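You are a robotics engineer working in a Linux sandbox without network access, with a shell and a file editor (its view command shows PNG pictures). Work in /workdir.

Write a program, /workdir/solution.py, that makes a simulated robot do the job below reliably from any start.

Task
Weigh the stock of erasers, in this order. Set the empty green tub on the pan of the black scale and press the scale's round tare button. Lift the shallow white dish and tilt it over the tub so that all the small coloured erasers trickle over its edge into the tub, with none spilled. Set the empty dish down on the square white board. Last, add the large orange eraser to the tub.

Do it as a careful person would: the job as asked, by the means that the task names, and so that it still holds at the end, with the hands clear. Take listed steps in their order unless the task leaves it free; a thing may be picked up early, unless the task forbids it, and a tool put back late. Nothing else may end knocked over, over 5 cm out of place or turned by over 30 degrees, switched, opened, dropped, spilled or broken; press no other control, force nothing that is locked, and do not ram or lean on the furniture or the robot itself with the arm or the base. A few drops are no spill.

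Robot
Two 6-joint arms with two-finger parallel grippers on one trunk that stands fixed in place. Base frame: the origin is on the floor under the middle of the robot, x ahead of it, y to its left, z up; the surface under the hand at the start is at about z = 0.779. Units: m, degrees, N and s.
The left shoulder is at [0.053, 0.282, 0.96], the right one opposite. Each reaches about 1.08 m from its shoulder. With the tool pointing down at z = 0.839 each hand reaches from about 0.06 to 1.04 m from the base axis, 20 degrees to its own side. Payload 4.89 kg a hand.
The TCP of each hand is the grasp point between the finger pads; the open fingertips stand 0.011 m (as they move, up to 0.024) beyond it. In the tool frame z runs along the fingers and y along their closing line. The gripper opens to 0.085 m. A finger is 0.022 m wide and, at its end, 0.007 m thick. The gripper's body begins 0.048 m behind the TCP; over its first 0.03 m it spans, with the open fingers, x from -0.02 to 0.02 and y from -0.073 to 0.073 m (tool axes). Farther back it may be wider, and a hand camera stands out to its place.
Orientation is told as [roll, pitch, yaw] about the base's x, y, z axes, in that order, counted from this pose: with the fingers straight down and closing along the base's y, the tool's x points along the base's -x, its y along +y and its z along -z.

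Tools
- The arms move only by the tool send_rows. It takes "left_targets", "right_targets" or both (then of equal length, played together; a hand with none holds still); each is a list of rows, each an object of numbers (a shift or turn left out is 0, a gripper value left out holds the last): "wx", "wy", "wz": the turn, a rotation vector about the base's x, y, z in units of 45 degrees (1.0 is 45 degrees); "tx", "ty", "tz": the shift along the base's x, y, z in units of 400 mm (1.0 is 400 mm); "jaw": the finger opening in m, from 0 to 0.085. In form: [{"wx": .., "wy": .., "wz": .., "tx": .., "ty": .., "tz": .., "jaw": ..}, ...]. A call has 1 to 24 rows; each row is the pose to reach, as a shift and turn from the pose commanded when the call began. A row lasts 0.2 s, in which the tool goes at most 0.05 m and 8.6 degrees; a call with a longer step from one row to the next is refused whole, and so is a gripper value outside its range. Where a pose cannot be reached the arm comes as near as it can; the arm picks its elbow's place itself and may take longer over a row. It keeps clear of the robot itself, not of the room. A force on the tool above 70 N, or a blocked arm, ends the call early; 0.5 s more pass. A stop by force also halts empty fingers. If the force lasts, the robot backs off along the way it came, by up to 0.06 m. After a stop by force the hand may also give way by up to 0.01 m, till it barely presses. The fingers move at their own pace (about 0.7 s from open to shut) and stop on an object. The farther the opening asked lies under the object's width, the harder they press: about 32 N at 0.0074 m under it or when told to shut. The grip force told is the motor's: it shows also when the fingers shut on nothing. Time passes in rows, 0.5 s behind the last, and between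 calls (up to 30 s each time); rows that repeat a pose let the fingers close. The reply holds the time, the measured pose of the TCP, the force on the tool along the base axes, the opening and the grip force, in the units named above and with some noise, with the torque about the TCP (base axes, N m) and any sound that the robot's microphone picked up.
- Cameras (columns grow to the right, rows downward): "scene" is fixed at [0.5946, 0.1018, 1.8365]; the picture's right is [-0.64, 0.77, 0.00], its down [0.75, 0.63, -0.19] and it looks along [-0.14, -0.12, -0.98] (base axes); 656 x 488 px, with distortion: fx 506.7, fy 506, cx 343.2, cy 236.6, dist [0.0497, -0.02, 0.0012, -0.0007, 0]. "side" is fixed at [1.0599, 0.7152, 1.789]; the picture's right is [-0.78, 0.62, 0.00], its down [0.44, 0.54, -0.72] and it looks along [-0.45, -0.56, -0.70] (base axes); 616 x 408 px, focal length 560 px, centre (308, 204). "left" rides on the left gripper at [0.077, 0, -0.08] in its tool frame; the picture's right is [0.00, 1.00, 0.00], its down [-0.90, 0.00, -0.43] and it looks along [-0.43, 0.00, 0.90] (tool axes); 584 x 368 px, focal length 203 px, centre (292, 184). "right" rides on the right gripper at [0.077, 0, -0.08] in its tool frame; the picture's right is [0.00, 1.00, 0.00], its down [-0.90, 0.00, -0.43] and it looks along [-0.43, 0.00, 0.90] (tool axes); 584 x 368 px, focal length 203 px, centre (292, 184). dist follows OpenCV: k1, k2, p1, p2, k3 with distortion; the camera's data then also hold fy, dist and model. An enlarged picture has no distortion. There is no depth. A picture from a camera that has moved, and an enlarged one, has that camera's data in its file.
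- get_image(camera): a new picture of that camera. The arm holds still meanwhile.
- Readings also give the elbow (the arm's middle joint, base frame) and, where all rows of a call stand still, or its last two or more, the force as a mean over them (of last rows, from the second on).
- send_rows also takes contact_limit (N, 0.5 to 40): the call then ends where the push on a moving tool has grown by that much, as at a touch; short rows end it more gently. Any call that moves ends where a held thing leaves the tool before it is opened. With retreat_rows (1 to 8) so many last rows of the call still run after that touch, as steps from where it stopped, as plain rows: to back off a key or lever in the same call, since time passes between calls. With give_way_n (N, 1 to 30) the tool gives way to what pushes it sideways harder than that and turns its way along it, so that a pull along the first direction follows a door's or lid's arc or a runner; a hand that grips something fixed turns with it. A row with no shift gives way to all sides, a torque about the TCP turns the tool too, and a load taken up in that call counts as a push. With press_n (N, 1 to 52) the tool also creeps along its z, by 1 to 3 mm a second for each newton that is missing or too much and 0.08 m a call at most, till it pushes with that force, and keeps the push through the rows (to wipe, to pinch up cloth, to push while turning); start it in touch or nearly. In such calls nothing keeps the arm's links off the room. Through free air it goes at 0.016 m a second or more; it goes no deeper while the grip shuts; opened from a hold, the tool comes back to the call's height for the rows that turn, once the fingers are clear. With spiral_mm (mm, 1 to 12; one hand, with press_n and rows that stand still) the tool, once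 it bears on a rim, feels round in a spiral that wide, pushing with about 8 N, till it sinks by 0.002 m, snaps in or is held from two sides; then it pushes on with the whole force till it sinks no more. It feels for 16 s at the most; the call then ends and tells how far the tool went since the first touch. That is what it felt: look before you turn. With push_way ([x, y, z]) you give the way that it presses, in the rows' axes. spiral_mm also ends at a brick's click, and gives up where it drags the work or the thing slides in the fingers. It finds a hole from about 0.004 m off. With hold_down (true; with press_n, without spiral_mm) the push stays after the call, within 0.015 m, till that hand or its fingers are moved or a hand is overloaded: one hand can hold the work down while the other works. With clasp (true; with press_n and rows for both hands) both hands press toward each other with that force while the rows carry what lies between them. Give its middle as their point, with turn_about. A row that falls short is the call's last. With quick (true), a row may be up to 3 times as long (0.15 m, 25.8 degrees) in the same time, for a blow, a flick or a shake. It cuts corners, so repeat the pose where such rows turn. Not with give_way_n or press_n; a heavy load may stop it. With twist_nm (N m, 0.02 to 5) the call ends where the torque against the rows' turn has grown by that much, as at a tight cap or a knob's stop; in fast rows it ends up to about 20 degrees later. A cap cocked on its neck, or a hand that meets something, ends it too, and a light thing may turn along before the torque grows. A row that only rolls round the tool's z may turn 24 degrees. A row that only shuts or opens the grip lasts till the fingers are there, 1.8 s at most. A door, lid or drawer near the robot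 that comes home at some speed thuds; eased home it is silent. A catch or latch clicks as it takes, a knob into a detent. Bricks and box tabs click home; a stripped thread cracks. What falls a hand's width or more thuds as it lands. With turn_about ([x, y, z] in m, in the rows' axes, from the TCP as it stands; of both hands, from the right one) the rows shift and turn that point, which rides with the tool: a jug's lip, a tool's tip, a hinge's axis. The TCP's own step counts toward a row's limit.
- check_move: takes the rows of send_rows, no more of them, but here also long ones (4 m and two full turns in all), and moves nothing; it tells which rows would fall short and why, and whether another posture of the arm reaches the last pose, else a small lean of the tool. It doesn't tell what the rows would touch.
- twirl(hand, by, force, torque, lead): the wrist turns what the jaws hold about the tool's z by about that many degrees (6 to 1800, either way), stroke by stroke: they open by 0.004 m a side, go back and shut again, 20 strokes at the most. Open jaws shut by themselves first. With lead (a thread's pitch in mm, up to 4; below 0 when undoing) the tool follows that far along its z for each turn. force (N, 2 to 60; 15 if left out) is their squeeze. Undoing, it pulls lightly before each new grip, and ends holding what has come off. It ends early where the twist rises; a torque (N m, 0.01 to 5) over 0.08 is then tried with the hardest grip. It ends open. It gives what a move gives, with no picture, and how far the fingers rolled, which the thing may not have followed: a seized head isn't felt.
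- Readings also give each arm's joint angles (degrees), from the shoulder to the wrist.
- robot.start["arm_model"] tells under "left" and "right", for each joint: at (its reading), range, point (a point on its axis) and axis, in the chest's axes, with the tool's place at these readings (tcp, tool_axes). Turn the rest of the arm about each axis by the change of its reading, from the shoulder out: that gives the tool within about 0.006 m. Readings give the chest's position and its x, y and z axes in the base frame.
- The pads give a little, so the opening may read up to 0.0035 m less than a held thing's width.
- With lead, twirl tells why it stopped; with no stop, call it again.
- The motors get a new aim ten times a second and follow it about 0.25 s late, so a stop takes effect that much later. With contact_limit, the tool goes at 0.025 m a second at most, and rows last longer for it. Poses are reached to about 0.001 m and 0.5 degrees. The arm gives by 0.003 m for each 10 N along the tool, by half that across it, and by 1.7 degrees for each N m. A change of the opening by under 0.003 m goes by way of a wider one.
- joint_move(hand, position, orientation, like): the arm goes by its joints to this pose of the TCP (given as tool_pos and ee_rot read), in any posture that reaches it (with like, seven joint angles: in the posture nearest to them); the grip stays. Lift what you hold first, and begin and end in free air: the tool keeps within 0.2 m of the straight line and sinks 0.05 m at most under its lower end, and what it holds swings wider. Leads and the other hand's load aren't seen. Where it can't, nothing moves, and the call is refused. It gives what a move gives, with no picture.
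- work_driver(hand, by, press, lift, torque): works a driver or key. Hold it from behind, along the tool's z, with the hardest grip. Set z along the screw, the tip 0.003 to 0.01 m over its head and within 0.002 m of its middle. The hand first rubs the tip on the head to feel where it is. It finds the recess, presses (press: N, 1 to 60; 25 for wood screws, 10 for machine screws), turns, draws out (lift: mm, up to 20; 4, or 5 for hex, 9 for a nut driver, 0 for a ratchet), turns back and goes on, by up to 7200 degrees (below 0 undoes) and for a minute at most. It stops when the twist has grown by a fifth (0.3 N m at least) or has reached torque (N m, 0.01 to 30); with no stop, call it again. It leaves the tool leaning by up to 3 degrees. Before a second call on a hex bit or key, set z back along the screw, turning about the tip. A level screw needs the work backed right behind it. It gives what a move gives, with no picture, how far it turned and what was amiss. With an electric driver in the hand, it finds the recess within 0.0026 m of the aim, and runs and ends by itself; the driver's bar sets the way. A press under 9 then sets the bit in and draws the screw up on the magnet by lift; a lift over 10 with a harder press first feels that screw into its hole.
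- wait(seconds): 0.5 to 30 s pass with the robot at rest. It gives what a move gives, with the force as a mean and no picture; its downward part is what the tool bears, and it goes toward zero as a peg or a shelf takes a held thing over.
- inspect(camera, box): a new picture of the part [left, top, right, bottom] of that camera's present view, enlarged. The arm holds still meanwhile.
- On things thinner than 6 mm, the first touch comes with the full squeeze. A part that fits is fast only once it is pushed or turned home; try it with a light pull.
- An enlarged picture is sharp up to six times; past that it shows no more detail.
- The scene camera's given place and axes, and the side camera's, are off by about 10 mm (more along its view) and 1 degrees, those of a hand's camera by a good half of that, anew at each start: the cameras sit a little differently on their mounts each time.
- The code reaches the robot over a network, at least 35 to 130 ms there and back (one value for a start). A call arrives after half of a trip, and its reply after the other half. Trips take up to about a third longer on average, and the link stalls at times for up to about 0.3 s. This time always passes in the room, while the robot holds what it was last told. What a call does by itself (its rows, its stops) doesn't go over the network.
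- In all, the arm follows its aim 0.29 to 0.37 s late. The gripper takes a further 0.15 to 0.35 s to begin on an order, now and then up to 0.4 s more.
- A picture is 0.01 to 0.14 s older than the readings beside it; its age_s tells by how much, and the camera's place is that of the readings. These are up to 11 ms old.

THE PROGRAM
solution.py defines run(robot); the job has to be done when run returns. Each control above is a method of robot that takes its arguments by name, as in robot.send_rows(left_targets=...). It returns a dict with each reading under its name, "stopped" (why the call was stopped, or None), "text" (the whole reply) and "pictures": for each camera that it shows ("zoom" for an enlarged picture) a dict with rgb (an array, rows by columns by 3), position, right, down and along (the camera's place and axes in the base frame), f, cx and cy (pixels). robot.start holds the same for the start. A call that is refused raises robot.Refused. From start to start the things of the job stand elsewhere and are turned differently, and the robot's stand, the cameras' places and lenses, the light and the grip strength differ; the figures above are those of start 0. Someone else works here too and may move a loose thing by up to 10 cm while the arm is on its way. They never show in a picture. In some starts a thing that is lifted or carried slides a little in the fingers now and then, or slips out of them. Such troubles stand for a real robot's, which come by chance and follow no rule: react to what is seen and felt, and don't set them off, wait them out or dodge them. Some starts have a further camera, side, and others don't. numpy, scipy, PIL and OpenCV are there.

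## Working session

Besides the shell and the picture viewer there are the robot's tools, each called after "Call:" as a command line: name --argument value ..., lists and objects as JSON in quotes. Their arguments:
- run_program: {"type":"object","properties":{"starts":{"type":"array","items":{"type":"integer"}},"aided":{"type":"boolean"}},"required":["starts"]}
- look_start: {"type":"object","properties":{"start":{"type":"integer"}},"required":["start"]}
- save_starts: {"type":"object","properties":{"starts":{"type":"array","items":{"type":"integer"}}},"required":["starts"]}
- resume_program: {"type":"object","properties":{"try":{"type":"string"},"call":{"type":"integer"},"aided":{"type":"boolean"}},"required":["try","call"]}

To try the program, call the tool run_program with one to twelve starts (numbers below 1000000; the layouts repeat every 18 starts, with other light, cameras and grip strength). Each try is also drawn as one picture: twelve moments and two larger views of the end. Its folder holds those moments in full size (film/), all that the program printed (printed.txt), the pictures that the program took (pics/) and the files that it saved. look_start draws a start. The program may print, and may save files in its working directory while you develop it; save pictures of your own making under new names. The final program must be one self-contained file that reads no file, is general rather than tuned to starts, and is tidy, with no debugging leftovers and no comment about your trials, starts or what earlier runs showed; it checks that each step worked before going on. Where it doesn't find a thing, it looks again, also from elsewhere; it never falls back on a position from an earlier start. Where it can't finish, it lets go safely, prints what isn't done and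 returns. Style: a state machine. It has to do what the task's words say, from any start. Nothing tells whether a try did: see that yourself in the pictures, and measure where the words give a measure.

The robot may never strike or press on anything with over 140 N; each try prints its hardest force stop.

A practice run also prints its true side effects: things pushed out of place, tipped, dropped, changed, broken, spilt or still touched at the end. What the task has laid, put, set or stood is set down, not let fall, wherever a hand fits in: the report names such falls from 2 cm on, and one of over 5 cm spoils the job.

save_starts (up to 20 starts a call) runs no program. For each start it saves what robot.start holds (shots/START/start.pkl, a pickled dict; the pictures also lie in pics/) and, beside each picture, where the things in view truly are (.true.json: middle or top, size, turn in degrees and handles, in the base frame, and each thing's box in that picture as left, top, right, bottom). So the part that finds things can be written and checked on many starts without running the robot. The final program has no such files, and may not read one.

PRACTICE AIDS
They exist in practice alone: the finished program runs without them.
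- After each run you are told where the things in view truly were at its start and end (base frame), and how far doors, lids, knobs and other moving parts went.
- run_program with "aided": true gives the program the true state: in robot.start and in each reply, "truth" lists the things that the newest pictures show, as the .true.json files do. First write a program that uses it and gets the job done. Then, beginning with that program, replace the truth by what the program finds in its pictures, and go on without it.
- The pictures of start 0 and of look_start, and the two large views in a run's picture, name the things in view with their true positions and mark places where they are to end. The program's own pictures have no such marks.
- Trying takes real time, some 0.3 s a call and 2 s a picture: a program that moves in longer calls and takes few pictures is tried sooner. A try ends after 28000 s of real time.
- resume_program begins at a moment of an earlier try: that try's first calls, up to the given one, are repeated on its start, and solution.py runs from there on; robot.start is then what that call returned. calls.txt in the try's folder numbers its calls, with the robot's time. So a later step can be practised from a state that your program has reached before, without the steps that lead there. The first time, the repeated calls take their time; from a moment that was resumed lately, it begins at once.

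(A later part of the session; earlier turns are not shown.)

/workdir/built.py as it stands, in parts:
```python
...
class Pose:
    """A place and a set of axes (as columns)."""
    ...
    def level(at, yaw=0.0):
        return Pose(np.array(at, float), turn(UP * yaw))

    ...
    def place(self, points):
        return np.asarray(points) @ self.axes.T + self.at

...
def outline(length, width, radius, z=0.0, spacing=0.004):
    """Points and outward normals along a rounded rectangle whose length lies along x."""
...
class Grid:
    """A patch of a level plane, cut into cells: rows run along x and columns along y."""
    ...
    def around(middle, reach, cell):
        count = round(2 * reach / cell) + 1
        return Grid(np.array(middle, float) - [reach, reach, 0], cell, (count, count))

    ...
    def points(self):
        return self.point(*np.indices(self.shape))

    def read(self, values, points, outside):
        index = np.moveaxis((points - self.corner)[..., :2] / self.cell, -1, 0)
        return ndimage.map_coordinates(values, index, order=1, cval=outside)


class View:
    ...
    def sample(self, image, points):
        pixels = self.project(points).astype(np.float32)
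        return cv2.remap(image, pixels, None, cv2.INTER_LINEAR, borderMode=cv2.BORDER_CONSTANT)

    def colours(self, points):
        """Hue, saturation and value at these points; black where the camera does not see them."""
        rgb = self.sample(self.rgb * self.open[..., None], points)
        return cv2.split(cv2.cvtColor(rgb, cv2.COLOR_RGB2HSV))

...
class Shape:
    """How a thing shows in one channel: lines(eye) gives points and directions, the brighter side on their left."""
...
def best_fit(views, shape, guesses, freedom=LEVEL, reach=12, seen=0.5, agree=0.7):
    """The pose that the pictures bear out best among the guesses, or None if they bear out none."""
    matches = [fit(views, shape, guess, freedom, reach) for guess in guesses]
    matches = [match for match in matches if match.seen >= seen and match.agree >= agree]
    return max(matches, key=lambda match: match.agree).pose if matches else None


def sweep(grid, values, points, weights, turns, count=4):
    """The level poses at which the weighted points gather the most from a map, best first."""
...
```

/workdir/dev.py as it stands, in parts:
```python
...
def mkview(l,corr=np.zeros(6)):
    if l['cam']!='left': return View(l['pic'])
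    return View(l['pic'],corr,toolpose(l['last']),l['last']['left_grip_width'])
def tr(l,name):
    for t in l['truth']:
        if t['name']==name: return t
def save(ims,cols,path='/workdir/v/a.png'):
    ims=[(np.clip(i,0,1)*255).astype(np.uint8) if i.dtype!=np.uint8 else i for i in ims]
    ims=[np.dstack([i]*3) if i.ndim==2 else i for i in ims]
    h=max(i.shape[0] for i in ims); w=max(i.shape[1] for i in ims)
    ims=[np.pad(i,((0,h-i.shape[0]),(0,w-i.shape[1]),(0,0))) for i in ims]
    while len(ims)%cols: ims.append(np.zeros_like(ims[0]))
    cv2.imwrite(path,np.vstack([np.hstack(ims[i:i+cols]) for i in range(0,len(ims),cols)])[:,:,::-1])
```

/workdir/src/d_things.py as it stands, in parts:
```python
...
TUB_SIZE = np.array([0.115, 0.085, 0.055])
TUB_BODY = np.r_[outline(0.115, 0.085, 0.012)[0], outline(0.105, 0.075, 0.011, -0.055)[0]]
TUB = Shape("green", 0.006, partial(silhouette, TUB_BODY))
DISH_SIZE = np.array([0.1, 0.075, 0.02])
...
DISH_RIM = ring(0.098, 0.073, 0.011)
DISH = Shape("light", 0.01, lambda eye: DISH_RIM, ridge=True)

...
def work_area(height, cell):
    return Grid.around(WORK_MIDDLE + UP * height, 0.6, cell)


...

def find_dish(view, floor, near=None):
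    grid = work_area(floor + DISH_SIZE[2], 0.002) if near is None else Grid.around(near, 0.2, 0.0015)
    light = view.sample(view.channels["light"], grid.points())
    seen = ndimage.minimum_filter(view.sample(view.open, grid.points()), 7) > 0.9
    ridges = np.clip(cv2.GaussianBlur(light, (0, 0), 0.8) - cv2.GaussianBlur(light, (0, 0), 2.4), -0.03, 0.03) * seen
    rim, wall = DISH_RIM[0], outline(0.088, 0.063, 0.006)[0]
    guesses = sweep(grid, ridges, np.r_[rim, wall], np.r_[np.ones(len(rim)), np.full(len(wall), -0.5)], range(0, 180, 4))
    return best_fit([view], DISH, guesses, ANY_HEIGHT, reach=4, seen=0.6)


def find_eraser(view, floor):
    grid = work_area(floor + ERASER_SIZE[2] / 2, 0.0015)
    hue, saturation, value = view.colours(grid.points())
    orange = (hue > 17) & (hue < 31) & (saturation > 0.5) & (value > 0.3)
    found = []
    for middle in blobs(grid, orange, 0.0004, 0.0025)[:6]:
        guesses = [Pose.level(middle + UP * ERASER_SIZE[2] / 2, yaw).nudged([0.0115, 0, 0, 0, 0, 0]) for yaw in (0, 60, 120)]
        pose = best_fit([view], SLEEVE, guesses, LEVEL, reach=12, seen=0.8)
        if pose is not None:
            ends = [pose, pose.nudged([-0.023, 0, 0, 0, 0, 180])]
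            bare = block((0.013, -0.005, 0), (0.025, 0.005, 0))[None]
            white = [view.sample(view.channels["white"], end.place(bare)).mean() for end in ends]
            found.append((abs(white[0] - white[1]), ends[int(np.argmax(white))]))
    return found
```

View /workdir/v/a.png

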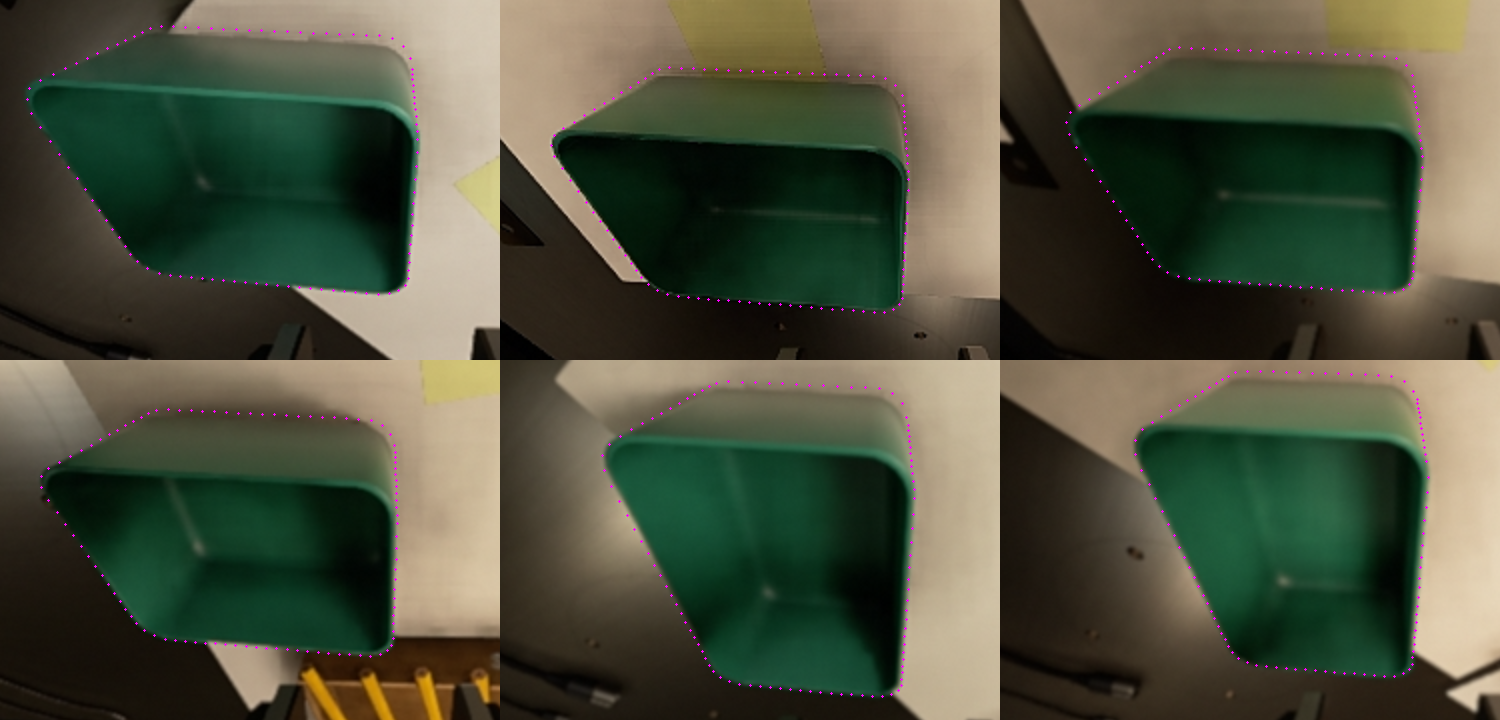

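```bash
cd /workdir && python - <<'E'
s=open('src/d_things.py').read()
s=s.replace("outline(0.105, 0.075, 0.011, -0.055)","outline(0.098, 0.068, 0.009, -0.054)")
a=s.index('def find_dish'); b=s.index('def find_eraser')
s=s[:a]+'''def find_dish(view, floor):
    grid = work_area(floor + DISH_SIZE[2], 0.002)
    _, saturation, value = view.colours(grid.points())
    pale = ((saturation < 0.33) & (value > 0.25)).astype(np.float32)
    light = view.sample(view.channels["light"], grid.points())
    ridges = np.clip(cv2.GaussianBlur(light, (0, 0), 0.8) - cv2.GaussianBlur(light, (0, 0), 2.4), 0, 0.03) * pale
    rim, wall = DISH_RIM[0], outline(0.088, 0.063, 0.006)[0]
    guesses = sweep(grid, ridges, np.r_[rim, wall], np.r_[np.ones(len(rim)), np.full(len(wall), -0.5)], range(0, 180, 4))
    guesses = [guess for guess in guesses if grid.read(pale, guess.place(wall), 0).mean() > 0.7]
    return best_fit([view], DISH, guesses, ANY_HEIGHT, reach=4, seen=0.7, agree=0.85)


'''+s[b:]
s=s.replace('DISH = Shape("light", 0.01,','DISH = Shape("light", 0.015,')
open('src/d_things.py','w').write(s)
E
python t_find.py tub | sed 's/np.float64//g' | grep -v None | awk '{printf "%s | ", $0; if (NR%2==0) print ""}'; echo;  python t_find.py dish | sed 's/np.float64//g'| awk '{printf "%s | ", $0; if (NR%2==0) print ""}'
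```

```text
0 0 survey ('[4.4 9.  7.6] -0', (1.0), (1.0)) 0.2 | 0 1 survey ('[-0.3  1.3  7.3] 0', (0.83), (1.0)) 0.1 | 
0 2 survey ('[-0.5  0.4  1.1] -1', (0.76), (1.0)) 0.1 | 0 5 survey ('[-0.6 -0.7  1.9] -1', (1.0), (1.0)) 0.1 | 
0 8 tub ('[-0.7  1.2  0.9] -1', (1.0), (1.0)) 0.1 | 0 11 tubset ('[-1.4  1.1  1.7] -0', (1.0), (1.0)) 0.1 | 
0 28 end ('[-2.3  0.9  3.1] 0', (1.0), (1.0)) 0.1 | 0 29 end ('[-4.1  0.   9.4] 0', (1.0), (1.0)) 0.1 | 
1 0 survey ('[-9.7  5.4 28.3] 1', (1.0), (1.0)) 0.1 | 1 1 survey ('[-1.7 -0.5  1.3] 1', (1.0), (1.0)) 0.1 | 
1 2 survey ('[-0.9 -0.1 -0.4] -0', (1.0), (1.0)) 0.1 | 1 4 survey ('[ 0.2 -3.4 -2. ] 0', (0.74), (1.0)) 0.1 | 
1 5 survey ('[ 0.7 -2.8 -1.7] -0', (0.65), (1.0)) 0.1 | 1 6 survey ('[ 1.  -3.2 -2.6] 0', (0.52), (1.0)) 0.1 | 
1 8 tub ('[-0.2  0.3 -0.7] 0', (1.0), (1.0)) 0.1 | 1 11 tubset ('[-1.   1.   0.9] -0', (1.0), (1.0)) 0.1 | 
1 28 end ('[-2.4  1.   2.4] -0', (1.0), (1.0)) 0.1 | 1 29 end ('[-3.6  1.4  4.9] -0', (1.0), (1.0)) 0.1 | 
5 0 survey ('[ 6.7 -2.3  4.3] 0', (1.0), (1.0)) 0.1 | 5 1 survey ('[ 1.9 -6.7 -7.3] 1', (1.0), (1.0)) 0.1 | 
5 2 survey ('[ 2.1 -4.7 -1.7] -0', (1.0), (1.0)) 0.1 | 5 4 survey ('[ 1.7 -6.1 -1.8] 0', (1.0), (1.0)) 0.1 | 
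5 6 survey ('[ 4.2 -4.6 -1.1] -0', (0.92), (1.0)) 0.1 | 5 8 tub ('[ 0.  -0.2  0.1] 0', (1.0), (1.0)) 0.1 | 
5 11 tubset ('[-0.7  0.8  0.9] 0', (1.0), (1.0)) 0.1 | 5 28 end ('[-3.  -0.4  3. ] 1', (1.0), (1.0)) 0.1 | 
5 29 end ('[-6.  -2.4  5.6] -0', (1.0), (1.0)) 0.1 | 10 0 survey ('[-10.7  -5.   -1.7] 1', (1.0), (1.0)) 0.1 | 
10 1 survey ('[-0.8 -1.9  1. ] 1', (1.0), (1.0)) 0.1 | 10 2 survey ('[-1.5 -0.5  1.7] 1', (0.7), (1.0)) 0.1 | 
10 4 survey ('[-0.3 -1.3  1.2] 1', (1.0), (1.0)) 0.1 | 10 6 survey ('[-1.1 -0.1  1.8] 0', (1.0), (1.0)) 0.1 | 
10 8 tub ('[-1.5  0.2  0.7] 0', (1.0), (1.0)) 0.1 | 10 11 tubset ('[-1.6  1.   0.3] -0', (1.0), (1.0)) 0.1 | 
10 28 end ('[-3.   1.2  2.6] 0', (1.0), (1.0)) 0.1 | 10 29 end ('[-4.5  0.4  4.3] -1', (1.0), (1.0)) 0.1 | 
14 0 survey ('[-17.6   6.1  20.6] -0', (1.0), (1.0)) 0.1 | 14 1 survey ('[-0.2 -1.   5. ] -1', (1.0), (1.0)) 0.1 | 
14 2 survey ('[0.6 0.3 1.1] -1', (1.0), (1.0)) 0.1 | 14 4 survey ('[ 1.6 -1.6  0.1] -0', (1.0), (1.0)) 0.1 | 
14 6 survey ('[-0.8  1.8  1.9] 1', (0.92), (1.0)) 0.1 | 14 8 tub ('[-0.7  0.4 -0.9] -1', (1.0), (1.0)) 0.1 | 
14 11 tubset ('[1.1 3.8 1.6] -1', (1.0), (1.0)) 0.1 | 14 28 end ('[-2.8  1.   3.3] 0', (1.0), (1.0)) 0.1 | 
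14 29 end ('[ 1.1  0.1 -1.4] -0', (0.96), (0.92)) 0.1 | 15 0 survey ('[ 1.3 17.3  8.2] -1', (1.0), (1.0)) 0.1 | 
15 1 survey ('[ 0.4 -2.7  3.9] -1', (1.0), (1.0)) 0.1 | 15 2 survey ('[ 1.  -0.   2.6] 1', (1.0), (1.0)) 0.1 | 
15 4 survey ('[  2.5 -14.5  -5.5] -2', (1.0), (0.96)) 0.1 | 15 6 survey ('[ 2.2 -2.6  1.4] 1', (0.78), (1.0)) 0.1 | 
15 8 tub ('[-0.6  0.9  0.5] 0', (0.97), (1.0)) 0.1 | 15 11 tubset ('[1.1 2.4 1.6] -1', (1.0), (0.94)) 0.1 | 
15 28 end ('[-2.9  0.8  5.1] 1', (1.0), (0.99)) 0.1 | 15 29 end ('[-6.5  0.   9.7] 1', (0.91), (0.98)) 0.1 | 

0 0 survey ('[ 4.8  4.9 -3.8] -0', (1.0), (0.98)) 1.8 | 0 1 survey ('[435.8 328.8  23.1] 90', (1.0), (0.99)) 1.5 | 
0 2 survey None 1.7 | 0 3 survey ('[ 1.7 -0.9  2.3] -0', (1.0), (1.0)) 1.6 | 
0 4 survey ('[ 2.9 -9.3  5. ] -0', (0.72), (0.9)) 1.8 | 0 5 survey ('[  0.7 -12.5   2.1] 0', (0.75), (1.0)) 2.0 | 
0 6 survey None 1.6 | 0 7 survey ('[ 2.2 -0.1  3.4] 0', (1.0), (1.0)) 1.9 | 
0 14 dish ('[ 0.5 -0.3  0.3] -0', (1.0), (1.0)) 2.1 | 0 22 dishset None 1.7 | 
0 23 dishset None 2.3 | 1 0 survey ('[-15.1   0.   19.9] 0', (1.0), (1.0)) 2.0 | 
1 1 survey ('[437.  329.9  19.2] 90', (1.0), (0.97)) 2.5 | 1 2 survey None 2.1 | 
1 3 survey ('[0.8 0.2 3.2] -0', (1.0), (1.0)) 1.6 | 1 4 survey ('[0.5 1.8 2.7] -0', (1.0), (1.0)) 1.9 | 
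1 5 survey ('[-0.4  1.1  0.3] -0', (1.0), (1.0)) 2.2 | 1 6 survey None 1.9 | 
1 7 survey ('[0.8 1.1 2.7] 0', (1.0), (0.95)) 1.9 | 1 14 dish ('[-0.4  0.2 -0.1] -0', (1.0), (1.0)) 2.6 | 
1 22 dishset None 2.0 | 1 23 dishset ('[-0.2  0.3 -0.3] -0', (1.0), (0.99)) 2.2 | 
5 0 survey ('[11.2 -1.4  4.5] -0', (1.0), (1.0)) 1.7 | 5 1 survey ('[ 0.4 -2.7  3.3] 0', (1.0), (0.99)) 1.7 | 
5 2 survey ('[ 0.  -1.3 -0. ] 0', (1.0), (1.0)) 1.7 | 5 3 survey ('[ 0.4 -2.4  1.2] 0', (1.0), (1.0)) 1.8 | 
5 4 survey ('[ 0.3 -0.6  0.3] 0', (1.0), (1.0)) 1.7 | 5 5 survey ('[ -0.1 -11.4   0.3] 0', (0.79), (0.89)) 1.9 | 
5 6 survey None 1.9 | 5 7 survey ('[-0.2 -0.8  0.4] -0', (1.0), (1.0)) 1.9 | 
5 14 dish ('[ 0.2 -0.3 -0.6] 0', (1.0), (1.0)) 1.8 | 5 22 dishset None 1.6 | 
5 23 dishset ('[ 1.1 -0.5  0.1] 0', (1.0), (1.0)) 1.8 | 10 0 survey ('[-14.3  -3.6  10.6] 1', (1.0), (0.94)) 1.6 | 
10 1 survey ('[-0.5 -0.8  4.3] 0', (1.0), (1.0)) 1.6 | 10 2 survey ('[-0.6  0.1  0.7] -0', (1.0), (1.0)) 1.5 | 
10 3 survey ('[-0.3 -0.6  1.7] -0', (1.0), (1.0)) 1.6 | 10 4 survey ('[-0.5  0.4  0.2] 0', (1.0), (1.0)) 1.6 | 
10 5 survey None 1.7 | 10 6 survey None 1.5 | 
10 7 survey ('[-0.9  0.1  0.7] -0', (1.0), (1.0)) 1.6 | 10 14 dish ('[-0.4  0.4 -0.6] -0', (1.0), (1.0)) 1.8 | 
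10 22 dishset None 1.7 | 10 23 dishset None 1.6 | 
14 0 survey ('[-16.3   6.   17.8] 0', (1.0), (1.0)) 1.6 | 14 1 survey ('[ -8.2 -17.2  -3.3] 2', (1.0), (0.9)) 1.6 | 
14 2 survey ('[0.6 0.3 0.7] 0', (1.0), (1.0)) 1.5 | 14 3 survey ('[ 1.5 -2.2  3.3] 0', (1.0), (1.0)) 1.5 | 
14 4 survey None 1.6 | 14 5 survey None 1.7 | 
14 6 survey None 1.7 | 14 7 survey ('[0.7 0.7 1.2] -0', (1.0), (1.0)) 1.7 | 
14 14 dish ('[0.7 0.8 0. ] -0', (1.0), (1.0)) 2.4 | 14 22 dishset None 1.7 | 
14 23 dishset None 1.7 | 15 0 survey ('[-45.  280.1  31.6] -5', (1.0), (0.98)) 1.7 | 
15 1 survey ('[1.  0.1 2.5] 1', (1.0), (1.0)) 1.8 | 15 2 survey ('[-0.1  0.2  0.7] 0', (1.0), (0.99)) 2.1 | 
15 3 survey ('[ 0.1 -1.2  1.6] 0', (1.0), (1.0)) 2.1 | 15 4 survey ('[0.5 1.  1.8] 0', (1.0), (0.99)) 2.1 | 
15 5 survey ('[ 0.1  0.  -0.2] 0', (1.0), (1.0)) 1.9 | 15 6 survey None 1.4 | 
15 7 survey ('[-0.3 -0.1  1.9] 0', (0.85), (1.0)) 1.6 | 15 14 dish ('[ 0.2 -0.3 -0.4] 0', (1.0), (1.0)) 2.2 | 
15 22 dishset None 1.3 | 15 23 dishset None 1.5 | 
```

```bash
cd /workdir && for w in eraser scale board; do echo == $w; python t_find.py $w | sed 's/np.float64//g'| awk '{printf "%s | ", $0; if (NR%2==0) print ""}'; done
```

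```text
== eraser
0 0 survey [(0.09, '[2.5 1.8 0. ] -2', 1.0)] 0.3 | 0 1 survey [] 0.3 | 
0 2 survey [(0.03, '[7.3 0.1 0. ] 1', 0.77)] 0.3 | 0 3 survey [(0.05, '[6.9 1.7 0. ] -0', 0.73)] 0.3 | 
0 4 survey [(0.02, '[ 6.2 -1.2  0. ] 7', 0.94)] 0.3 | 0 5 survey [] 0.3 | 
0 6 survey [] 0.3 | 0 7 survey [(0.07, '[ 1.5 -2.3  0. ] -4', 0.99)] 0.1 | 
0 24 eraser [(0.04, '[ 4.9 -0.6  0. ] 8', 0.97)] 0.3 | 0 25 eraser [(0.02, '[ 3.9 -4.5  0. ] 1', 0.78)] 0.3 | 
1 0 survey [(0.07, '[-15.2   6.6   0. ] 3', 1.0)] 0.2 | 1 1 survey [] 0.3 | 
1 2 survey [(0.09, '[4.1 1.5 0. ] -2', 0.81)] 0.3 | 1 3 survey [(0.6, '[7.3 4.1 0. ] 0', 0.76)] 0.3 | 
1 4 survey [(0.22, '[1.  0.4 0. ] -2', 0.91)] 0.3 | 1 5 survey [(0.1, '[0.5 0.1 0. ] -2', 0.81)] 0.3 | 
1 6 survey [(0.15, '[ 1.  -0.1  0. ] -3', 0.81)] 0.3 | 1 7 survey [(0.13, '[2.2 0.8 0. ] -2', 0.93)] 0.1 | 
1 24 eraser [(0.52, '[ 123.  -437.4    0. ] -137', 0.69), (0.27, '[1.5 0.5 0. ] -2', 0.86)] 0.3 | 1 25 eraser [(0.14, '[0.5 0.7 0. ] 0', 1.0)] 0.3 | 
5 0 survey [(0.11, '[13.3 -4.7  0. ] 0', 0.92)] 0.2 | 5 1 survey [] 0.2 | 
5 2 survey [(0.4, '[13.7 -0.9  0. ] -1', 0.7)] 0.3 | 5 3 survey [(0.45, '[12.3  1.1  0. ] 3', 0.74)] 0.2 | 
5 4 survey [(0.56, '[11.9 -0.3  0. ] -0', 0.72)] 0.2 | 5 5 survey [] 0.3 | 
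5 6 survey [(0.09, '[ 91.2 146.9   0. ] -16', 0.72), (0.48, '[16.1 -0.8  0. ] -1', 0.7)] 0.3 | 5 7 survey [(0.58, '[11.1 -0.2  0. ] -0', 0.72)] 0.2 | 
5 24 eraser [(0.41, '[12.5 -0.6  0. ] 1', 0.71)] 0.3 | 5 25 eraser [(0.08, '[ 6.1 -0.8  0. ] 1', 0.77)] 0.2 | 
10 0 survey [(0.1, '[-15.1  -2.1   0. ] -0', 1.0)] 0.3 | 10 1 survey [] 0.3 | 
10 2 survey [(0.08, '[5.5 2.5 0. ] 5', 0.8)] 0.3 | 10 3 survey [(0.61, '[ 179.7 -134.6    0. ] 12', 0.71)] 0.2 | 
10 4 survey [(0.58, '[ 182.6 -161.     0. ] -3', 0.76), (0.11, '[3.  2.3 0. ] 12', 0.65), (0.58, '[ 182.3 -160.8    0. ] -3', 0.77)] 0.3 | 10 5 survey [(0.34, '[ 208.1 -463.4    0. ] -77', 0.82)] 0.3 | 
10 6 survey [(0.1, '[1.1 2.6 0. ] 25', 0.74)] 0.4 | 10 7 survey [(0.08, '[-1.9  2.1  0. ] 22', 0.67)] 0.1 | 
10 24 eraser [] 0.3 | 10 25 eraser [(0.12, '[-0.2  0.9  0. ] -0', 0.94)] 0.2 | 
14 0 survey [(0.1, '[-14.1  10.4   0. ] -1', 0.95)] 0.2 | 14 1 survey [(0.01, '[31.4 -3.2  0. ] -175', 0.92)] 0.1 | 
14 2 survey [(0.36, '[37.1 -2.3  0. ] -175', 0.72)] 0.2 | 14 3 survey [] 0.3 | 
14 4 survey [(0.5, '[35.2 -3.9  0. ] -178', 0.71)] 0.1 | 14 5 survey [] 0.1 | 
14 6 survey [(0.4, '[39.8 -1.4  0. ] -171', 0.68)] 0.2 | 14 7 survey [(0.44, '[33.4 -2.6  0. ] -176', 0.74)] 0.3 | 
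14 24 eraser [(0.32, '[34.8 -3.9  0. ] -177', 0.71)] 0.2 | 14 25 eraser [(0.37, '[28.8 -5.3  0. ] -180', 0.73)] 0.3 | 
15 0 survey [(0.06, '[ 0.7 20.9  0. ] 1', 0.99)] 0.3 | 15 1 survey [(0.05, '[4.1 2.5 0. ] 1', 0.99)] 0.3 | 
15 2 survey [(0.05, '[4.1 0.7 0. ] 9', 0.98)] 0.1 | 15 3 survey [(0.05, '[2.5 2.  0. ] 3', 0.99)] 0.3 | 
15 4 survey [(0.07, '[ 1.6 -0.6  0. ] -1', 0.99)] 0.2 | 15 5 survey [] 0.3 | 
15 6 survey [(0.04, '[5. 0. 0.] 12', 0.96)] 0.4 | 15 7 survey [(0.05, '[1.5 0.1 0. ] 5', 0.99)] 0.2 | 
15 24 eraser [(0.05, '[ 4.  -0.6  0. ] 5', 0.98)] 0.4 | 15 25 eraser [(0.02, '[ 0.6 -1.1  0. ] -0', 0.97)] 0.2 | 
== scale
0 0 survey ('[4.5 2.8 0. ] -0', (1.0), (0.98)) 0.4 | 0 1 survey ('[-38.1  -9.    0. ] -180', (1.0), (0.63)) 0.4 | 
0 2 survey ('[-0.9 -3.7  0. ] 3', (1.0), (0.71)) 0.4 | 0 3 survey ('[ 0.6 -5.3  0. ] -3', (1.0), (0.78)) 0.4 | 
0 4 survey ('[ 0.6 -0.2  0. ] -0', (0.95), (0.91)) 0.4 | 0 5 survey ('[ 0.3 -0.6  0. ] -0', (0.64), (0.92)) 0.4 | 
0 6 survey ('[-2.3 -1.4  0. ] -0', (0.66), (0.87)) 0.4 | 0 7 survey ('[ 0.6 -0.3  0. ] -0', (0.95), (0.9)) 0.4 | 
1 0 survey ('[-17.8   4.2   0. ] 1', (1.0), (0.94)) 0.4 | 1 1 survey ('[-37.8  -4.9   0. ] -177', (1.0), (0.71)) 0.4 | 
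1 2 survey ('[-0.7  0.   0. ] 0', (1.0), (0.94)) 0.4 | 1 3 survey ('[-0.6  0.1  0. ] -0', (1.0), (0.96)) 0.4 | 
1 4 survey ('[-0.7  0.6  0. ] -0', (1.0), (0.99)) 0.5 | 1 5 survey ('[-0.2  0.3  0. ] -0', (1.0), (0.98)) 0.4 | 
1 6 survey ('[-2.  -0.1  0. ] -0', (0.69), (0.94)) 0.4 | 1 7 survey ('[-0.2 -0.1  0. ] -0', (0.91), (0.95)) 0.4 | 
5 0 survey ('[10.3 -3.9  0. ] -1', (1.0), (0.96)) 0.4 | 5 1 survey ('[-4.4 -6.4  0. ] -0', (1.0), (0.87)) 0.4 | 
5 2 survey ('[-2.7 -6.5  0. ] -2', (0.89), (0.97)) 0.5 | 5 3 survey ('[-39.6  -8.4   0. ] -180', (0.82), (0.8)) 0.4 | 
5 4 survey ('[-0.8 -0.3  0. ] 0', (1.0), (0.89)) 0.4 | 5 5 survey ('[-2.7 -0.5  0. ] -0', (0.69), (0.98)) 0.4 | 
5 6 survey ('[-3.4 -2.3  0. ] -1', (1.0), (0.88)) 0.4 | 5 7 survey ('[-0.3 -1.6  0. ] -1', (0.88), (0.74)) 0.4 | 
10 0 survey ('[-14.8  -3.9   0. ] 0', (1.0), (1.0)) 0.5 | 10 1 survey ('[-3.5  0.3  0. ] 0', (1.0), (0.87)) 0.5 | 
10 2 survey ('[-4.2 -1.2  0. ] -0', (0.87), (0.85)) 0.5 | 10 3 survey ('[-40.4  -5.4   0. ] -178', (0.79), (0.68)) 0.4 | 
10 4 survey ('[-0.7  0.1  0. ] 0', (1.0), (0.92)) 0.4 | 10 5 survey ('[-2.7 -0.1  0. ] 0', (0.68), (0.97)) 0.5 | 
10 6 survey ('[-4.7 -1.   0. ] -0', (1.0), (0.85)) 0.5 | 10 7 survey ('[-1.3 -1.1  0. ] -1', (0.88), (0.76)) 0.5 | 
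14 0 survey ('[-54.1  -0.    0. ] -180', (1.0), (0.59)) 0.6 | 14 1 survey ('[-3.7 -5.1  0. ] -0', (1.0), (0.83)) 0.5 | 
14 2 survey ('[-2.  -4.1  0. ] -2', (0.88), (0.82)) 0.5 | 14 3 survey ('[-1.9 -7.9  0. ] -1', (0.88), (0.79)) 0.5 | 
14 4 survey ('[-1.5  0.9  0. ] -0', (0.97), (0.91)) 0.5 | 14 5 survey ('[ 217.9 -320.9    0. ] -89', (0.52), (0.77)) 0.4 | 
14 6 survey ('[-3.7 -4.7  0. ] -2', (1.0), (0.83)) 0.4 | 14 7 survey ('[-1.3  1.8  0. ] 0', (1.0), (0.78)) 0.4 | 
15 0 survey ('[-0.9 20.6  0. ] 0', (1.0), (0.92)) 0.4 | 15 1 survey ('[-2.8 -3.4  0. ] 1', (1.0), (0.85)) 0.4 | 
15 2 survey ('[-2.1 -1.4  0. ] -1', (1.0), (1.0)) 0.4 | 15 3 survey ('[-3.6 -7.   0. ] -0', (0.93), (0.72)) 0.4 | 
15 4 survey ('[0.5 0.4 0. ] 0', (1.0), (0.98)) 0.5 | 15 5 survey ('[-2.4  0.9  0. ] 0', (0.83), (0.98)) 0.5 | 
15 6 survey ('[-3.3 -1.1  0. ] -0', (1.0), (0.92)) 0.4 | 15 7 survey ('[ 0.1 -0.8  0. ] -0', (0.87), (0.91)) 0.4 | 
== board
0 0 survey ('[  3.    4.2 -12.5] -0', (1.0), (0.92)) 0.3 | 0 1 survey ('[ 1.7 -1.2  1.1] -0', (0.73), (0.93)) 0.2 | 
0 2 survey ('[-0.1 44.2  1.2] -0', (0.94), (0.58)) 0.2 | 0 3 survey ('[-137.8  255.4    2. ] -1', (0.86), (0.64)) 0.2 | 
0 4 survey ('[  2.6 -68.6   0.9] 0', (0.77), (0.82)) 0.2 | 0 5 survey ('[-0.8 44.3  1.3] -0', (0.87), (0.66)) 0.2 | 
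0 6 survey ('[-0.1 -0.   1.7] -0', (0.52), (1.0)) 0.2 | 0 7 survey ('[-143.3  267.3   -5.2] -2', (0.92), (0.72)) 0.2 | 
1 0 survey ('[-162.3  267.2   31. ] -1', (1.0), (0.69)) 0.3 | 1 1 survey ('[-0.1  0.2 -1.5] -0', (1.0), (0.91)) 0.2 | 
1 2 survey ('[  2.1 569.   13.9] -1', (0.66), (0.81)) 0.2 | 1 3 survey ('[-146.   265.6   -6.4] -1', (0.82), (0.74)) 0.2 | 
1 4 survey ('[-139.2  271.8    2. ] -2', (0.73), (0.63)) 0.2 | 1 5 survey ('[-148.9  254.8   -4.8] -1', (0.68), (0.5)) 0.2 | 
1 6 survey ('[ 19.9 -31.9 -21. ] -0', (0.52), (0.8)) 0.2 | 1 7 survey ('[-139.5  268.2   -1.2] -1', (0.85), (0.72)) 0.2 | 
5 0 survey ('[ 9.4 -2.9 -4.1] -1', (1.0), (0.95)) 0.3 | 5 1 survey ('[-0.9 -1.1  4.3] -0', (1.0), (0.95)) 0.2 | 
5 2 survey ('[ -0.  577.9  -8. ] -1', (0.56), (0.66)) 0.2 | 5 3 survey ('[-151.8  259.8   -4.7] -1', (0.95), (0.71)) 0.2 | 
5 4 survey ('[  3.3 -68.6   0.6] 1', (0.78), (0.79)) 0.2 | 5 5 survey ('[-0.6 43.6  1.3] 1', (0.81), (0.75)) 0.2 | 
5 6 survey ('[-0.3 44.2  2.4] 0', (0.94), (0.71)) 0.2 | 5 7 survey ('[-147.9  262.7   -0.1] -1', (0.89), (0.78)) 0.2 | 
10 0 survey ('[-178.1  251.9  -14.4] -1', (0.99), (0.52)) 0.3 | 10 1 survey ('[-2.4 41.3  4.1] -0', (1.0), (0.66)) 0.2 | 
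10 2 survey ('[ 10.4 585.6 -17.4] -1', (0.64), (0.72)) 0.2 | 10 3 survey ('[-151.9  260.1   -3. ] -1', (0.95), (0.69)) 0.2 | 
10 4 survey ('[-150.9  268.1   -2.3] -2', (0.67), (0.6)) 0.2 | 10 5 survey ('[-1.2 44.6 -0. ] 0', (0.81), (0.67)) 0.2 | 
10 6 survey ('[-0.4 44.   0.7] 0', (0.89), (0.67)) 0.2 | 10 7 survey ('[-150.   265.5   -3.6] -1', (0.9), (0.78)) 0.3 | 
14 0 survey ('[-17.1   7.1   7.8] -0', (1.0), (0.9)) 0.3 | 14 1 survey ('[-0.7 -0.3  3.9] -0', (1.0), (0.87)) 0.3 | 
14 2 survey ('[  4.7 518.8 -10.9] -2', (0.68), (0.51)) 0.3 | 14 3 survey ('[-0.3 28.2  1.8] -1', (0.65), (0.82)) 0.3 | 
14 4 survey ('[0.4 2.6 2.4] -0', (0.89), (0.91)) 0.3 | 14 5 survey ('[-0.8 36.3  1.1] 0', (0.92), (0.69)) 0.3 | 
14 6 survey ('[  2.  -66.4   1.4] 1', (0.84), (0.66)) 0.2 | 14 7 survey ('[-148.8  264.    -3.3] -1', (0.96), (0.75)) 0.2 | 
15 0 survey ('[-142.4  284.5   21.1] -1', (1.0), (0.69)) 0.3 | 15 1 survey ('[-0.4  1.1  5.7] -0', (1.0), (0.89)) 0.2 | 
15 2 survey ('[-129.4  267.1   -2.4] -2', (0.74), (0.62)) 0.2 | 15 3 survey ('[-151.8  262.2   -2.8] -1', (0.91), (0.78)) 0.2 | 
15 4 survey ('[-146.9  269.3    7.4] -1', (0.81), (0.63)) 0.2 | 15 5 survey ('[-156.4  268.1    0.2] -1', (0.66), (0.58)) 0.2 | 
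15 6 survey ('[-0.1  2.2  2.6] -0', (0.81), (0.91)) 0.2 | 15 7 survey ('[-149.2  267.4   -0.5] -1', (0.86), (0.72)) 0.2 | 
```

```bash
cd /workdir && cat > t_mos.py <<'E'
from dev import *
C=pickle.load(open('cal004.pkl','rb'))
ims=[]
import warnings; warnings.simplefilter('ignore')
for s in (0,1,10,15):
    L=pickle.load(open(f'runs/004_start{s}/log.pkl','rb'))
    V=[mkview(L[i],C[s]) for i in range(1,8)]
    g=Grid.around([0.68,0.02,0.783],0.4,0.002); P=g.points()
    M=np.nanmedian([np.where(v.sample(v.open,P)[...,None]>0.9,v.sample(v.rgb,P),np.nan) for v in V],0); M=np.nan_to_num(M)
    r,gg,b=np.moveaxis(M+0.05,2,0)
    ims+=[M,0.5+(np.log(b/gg)+0.15)*4,0.5+(np.log(r/gg)-0.06)*10,0.5+(np.log(r*b/gg/gg)+0.1)*4]
save(ims,4)
ims=[]
for s in (0,1,5,10,14,15):
    L=pickle.load(open(f'runs/004_start{s}/log.pkl','rb'))
    for l in [x for x in L if x['tag']=='eraser']:
        v=mkview(l,C[s]); t=tr(l,'eraser'); P=Pose.level(t['centre'][:2]+[0.772],t['yaw']-90).place(Grid.around([0,0,0],0.07,0.0005).points())[70:-70]
        ims+=[v.sample(v.rgb,P),0.5+(v.sample(v.channels['white'],P)+0.15)*4,0.5+(v.sample(v.channels['light'],P)+0.5)]
save(ims,6,'v/b.png')
E
python t_mos.py
```

```text
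(no output)
```

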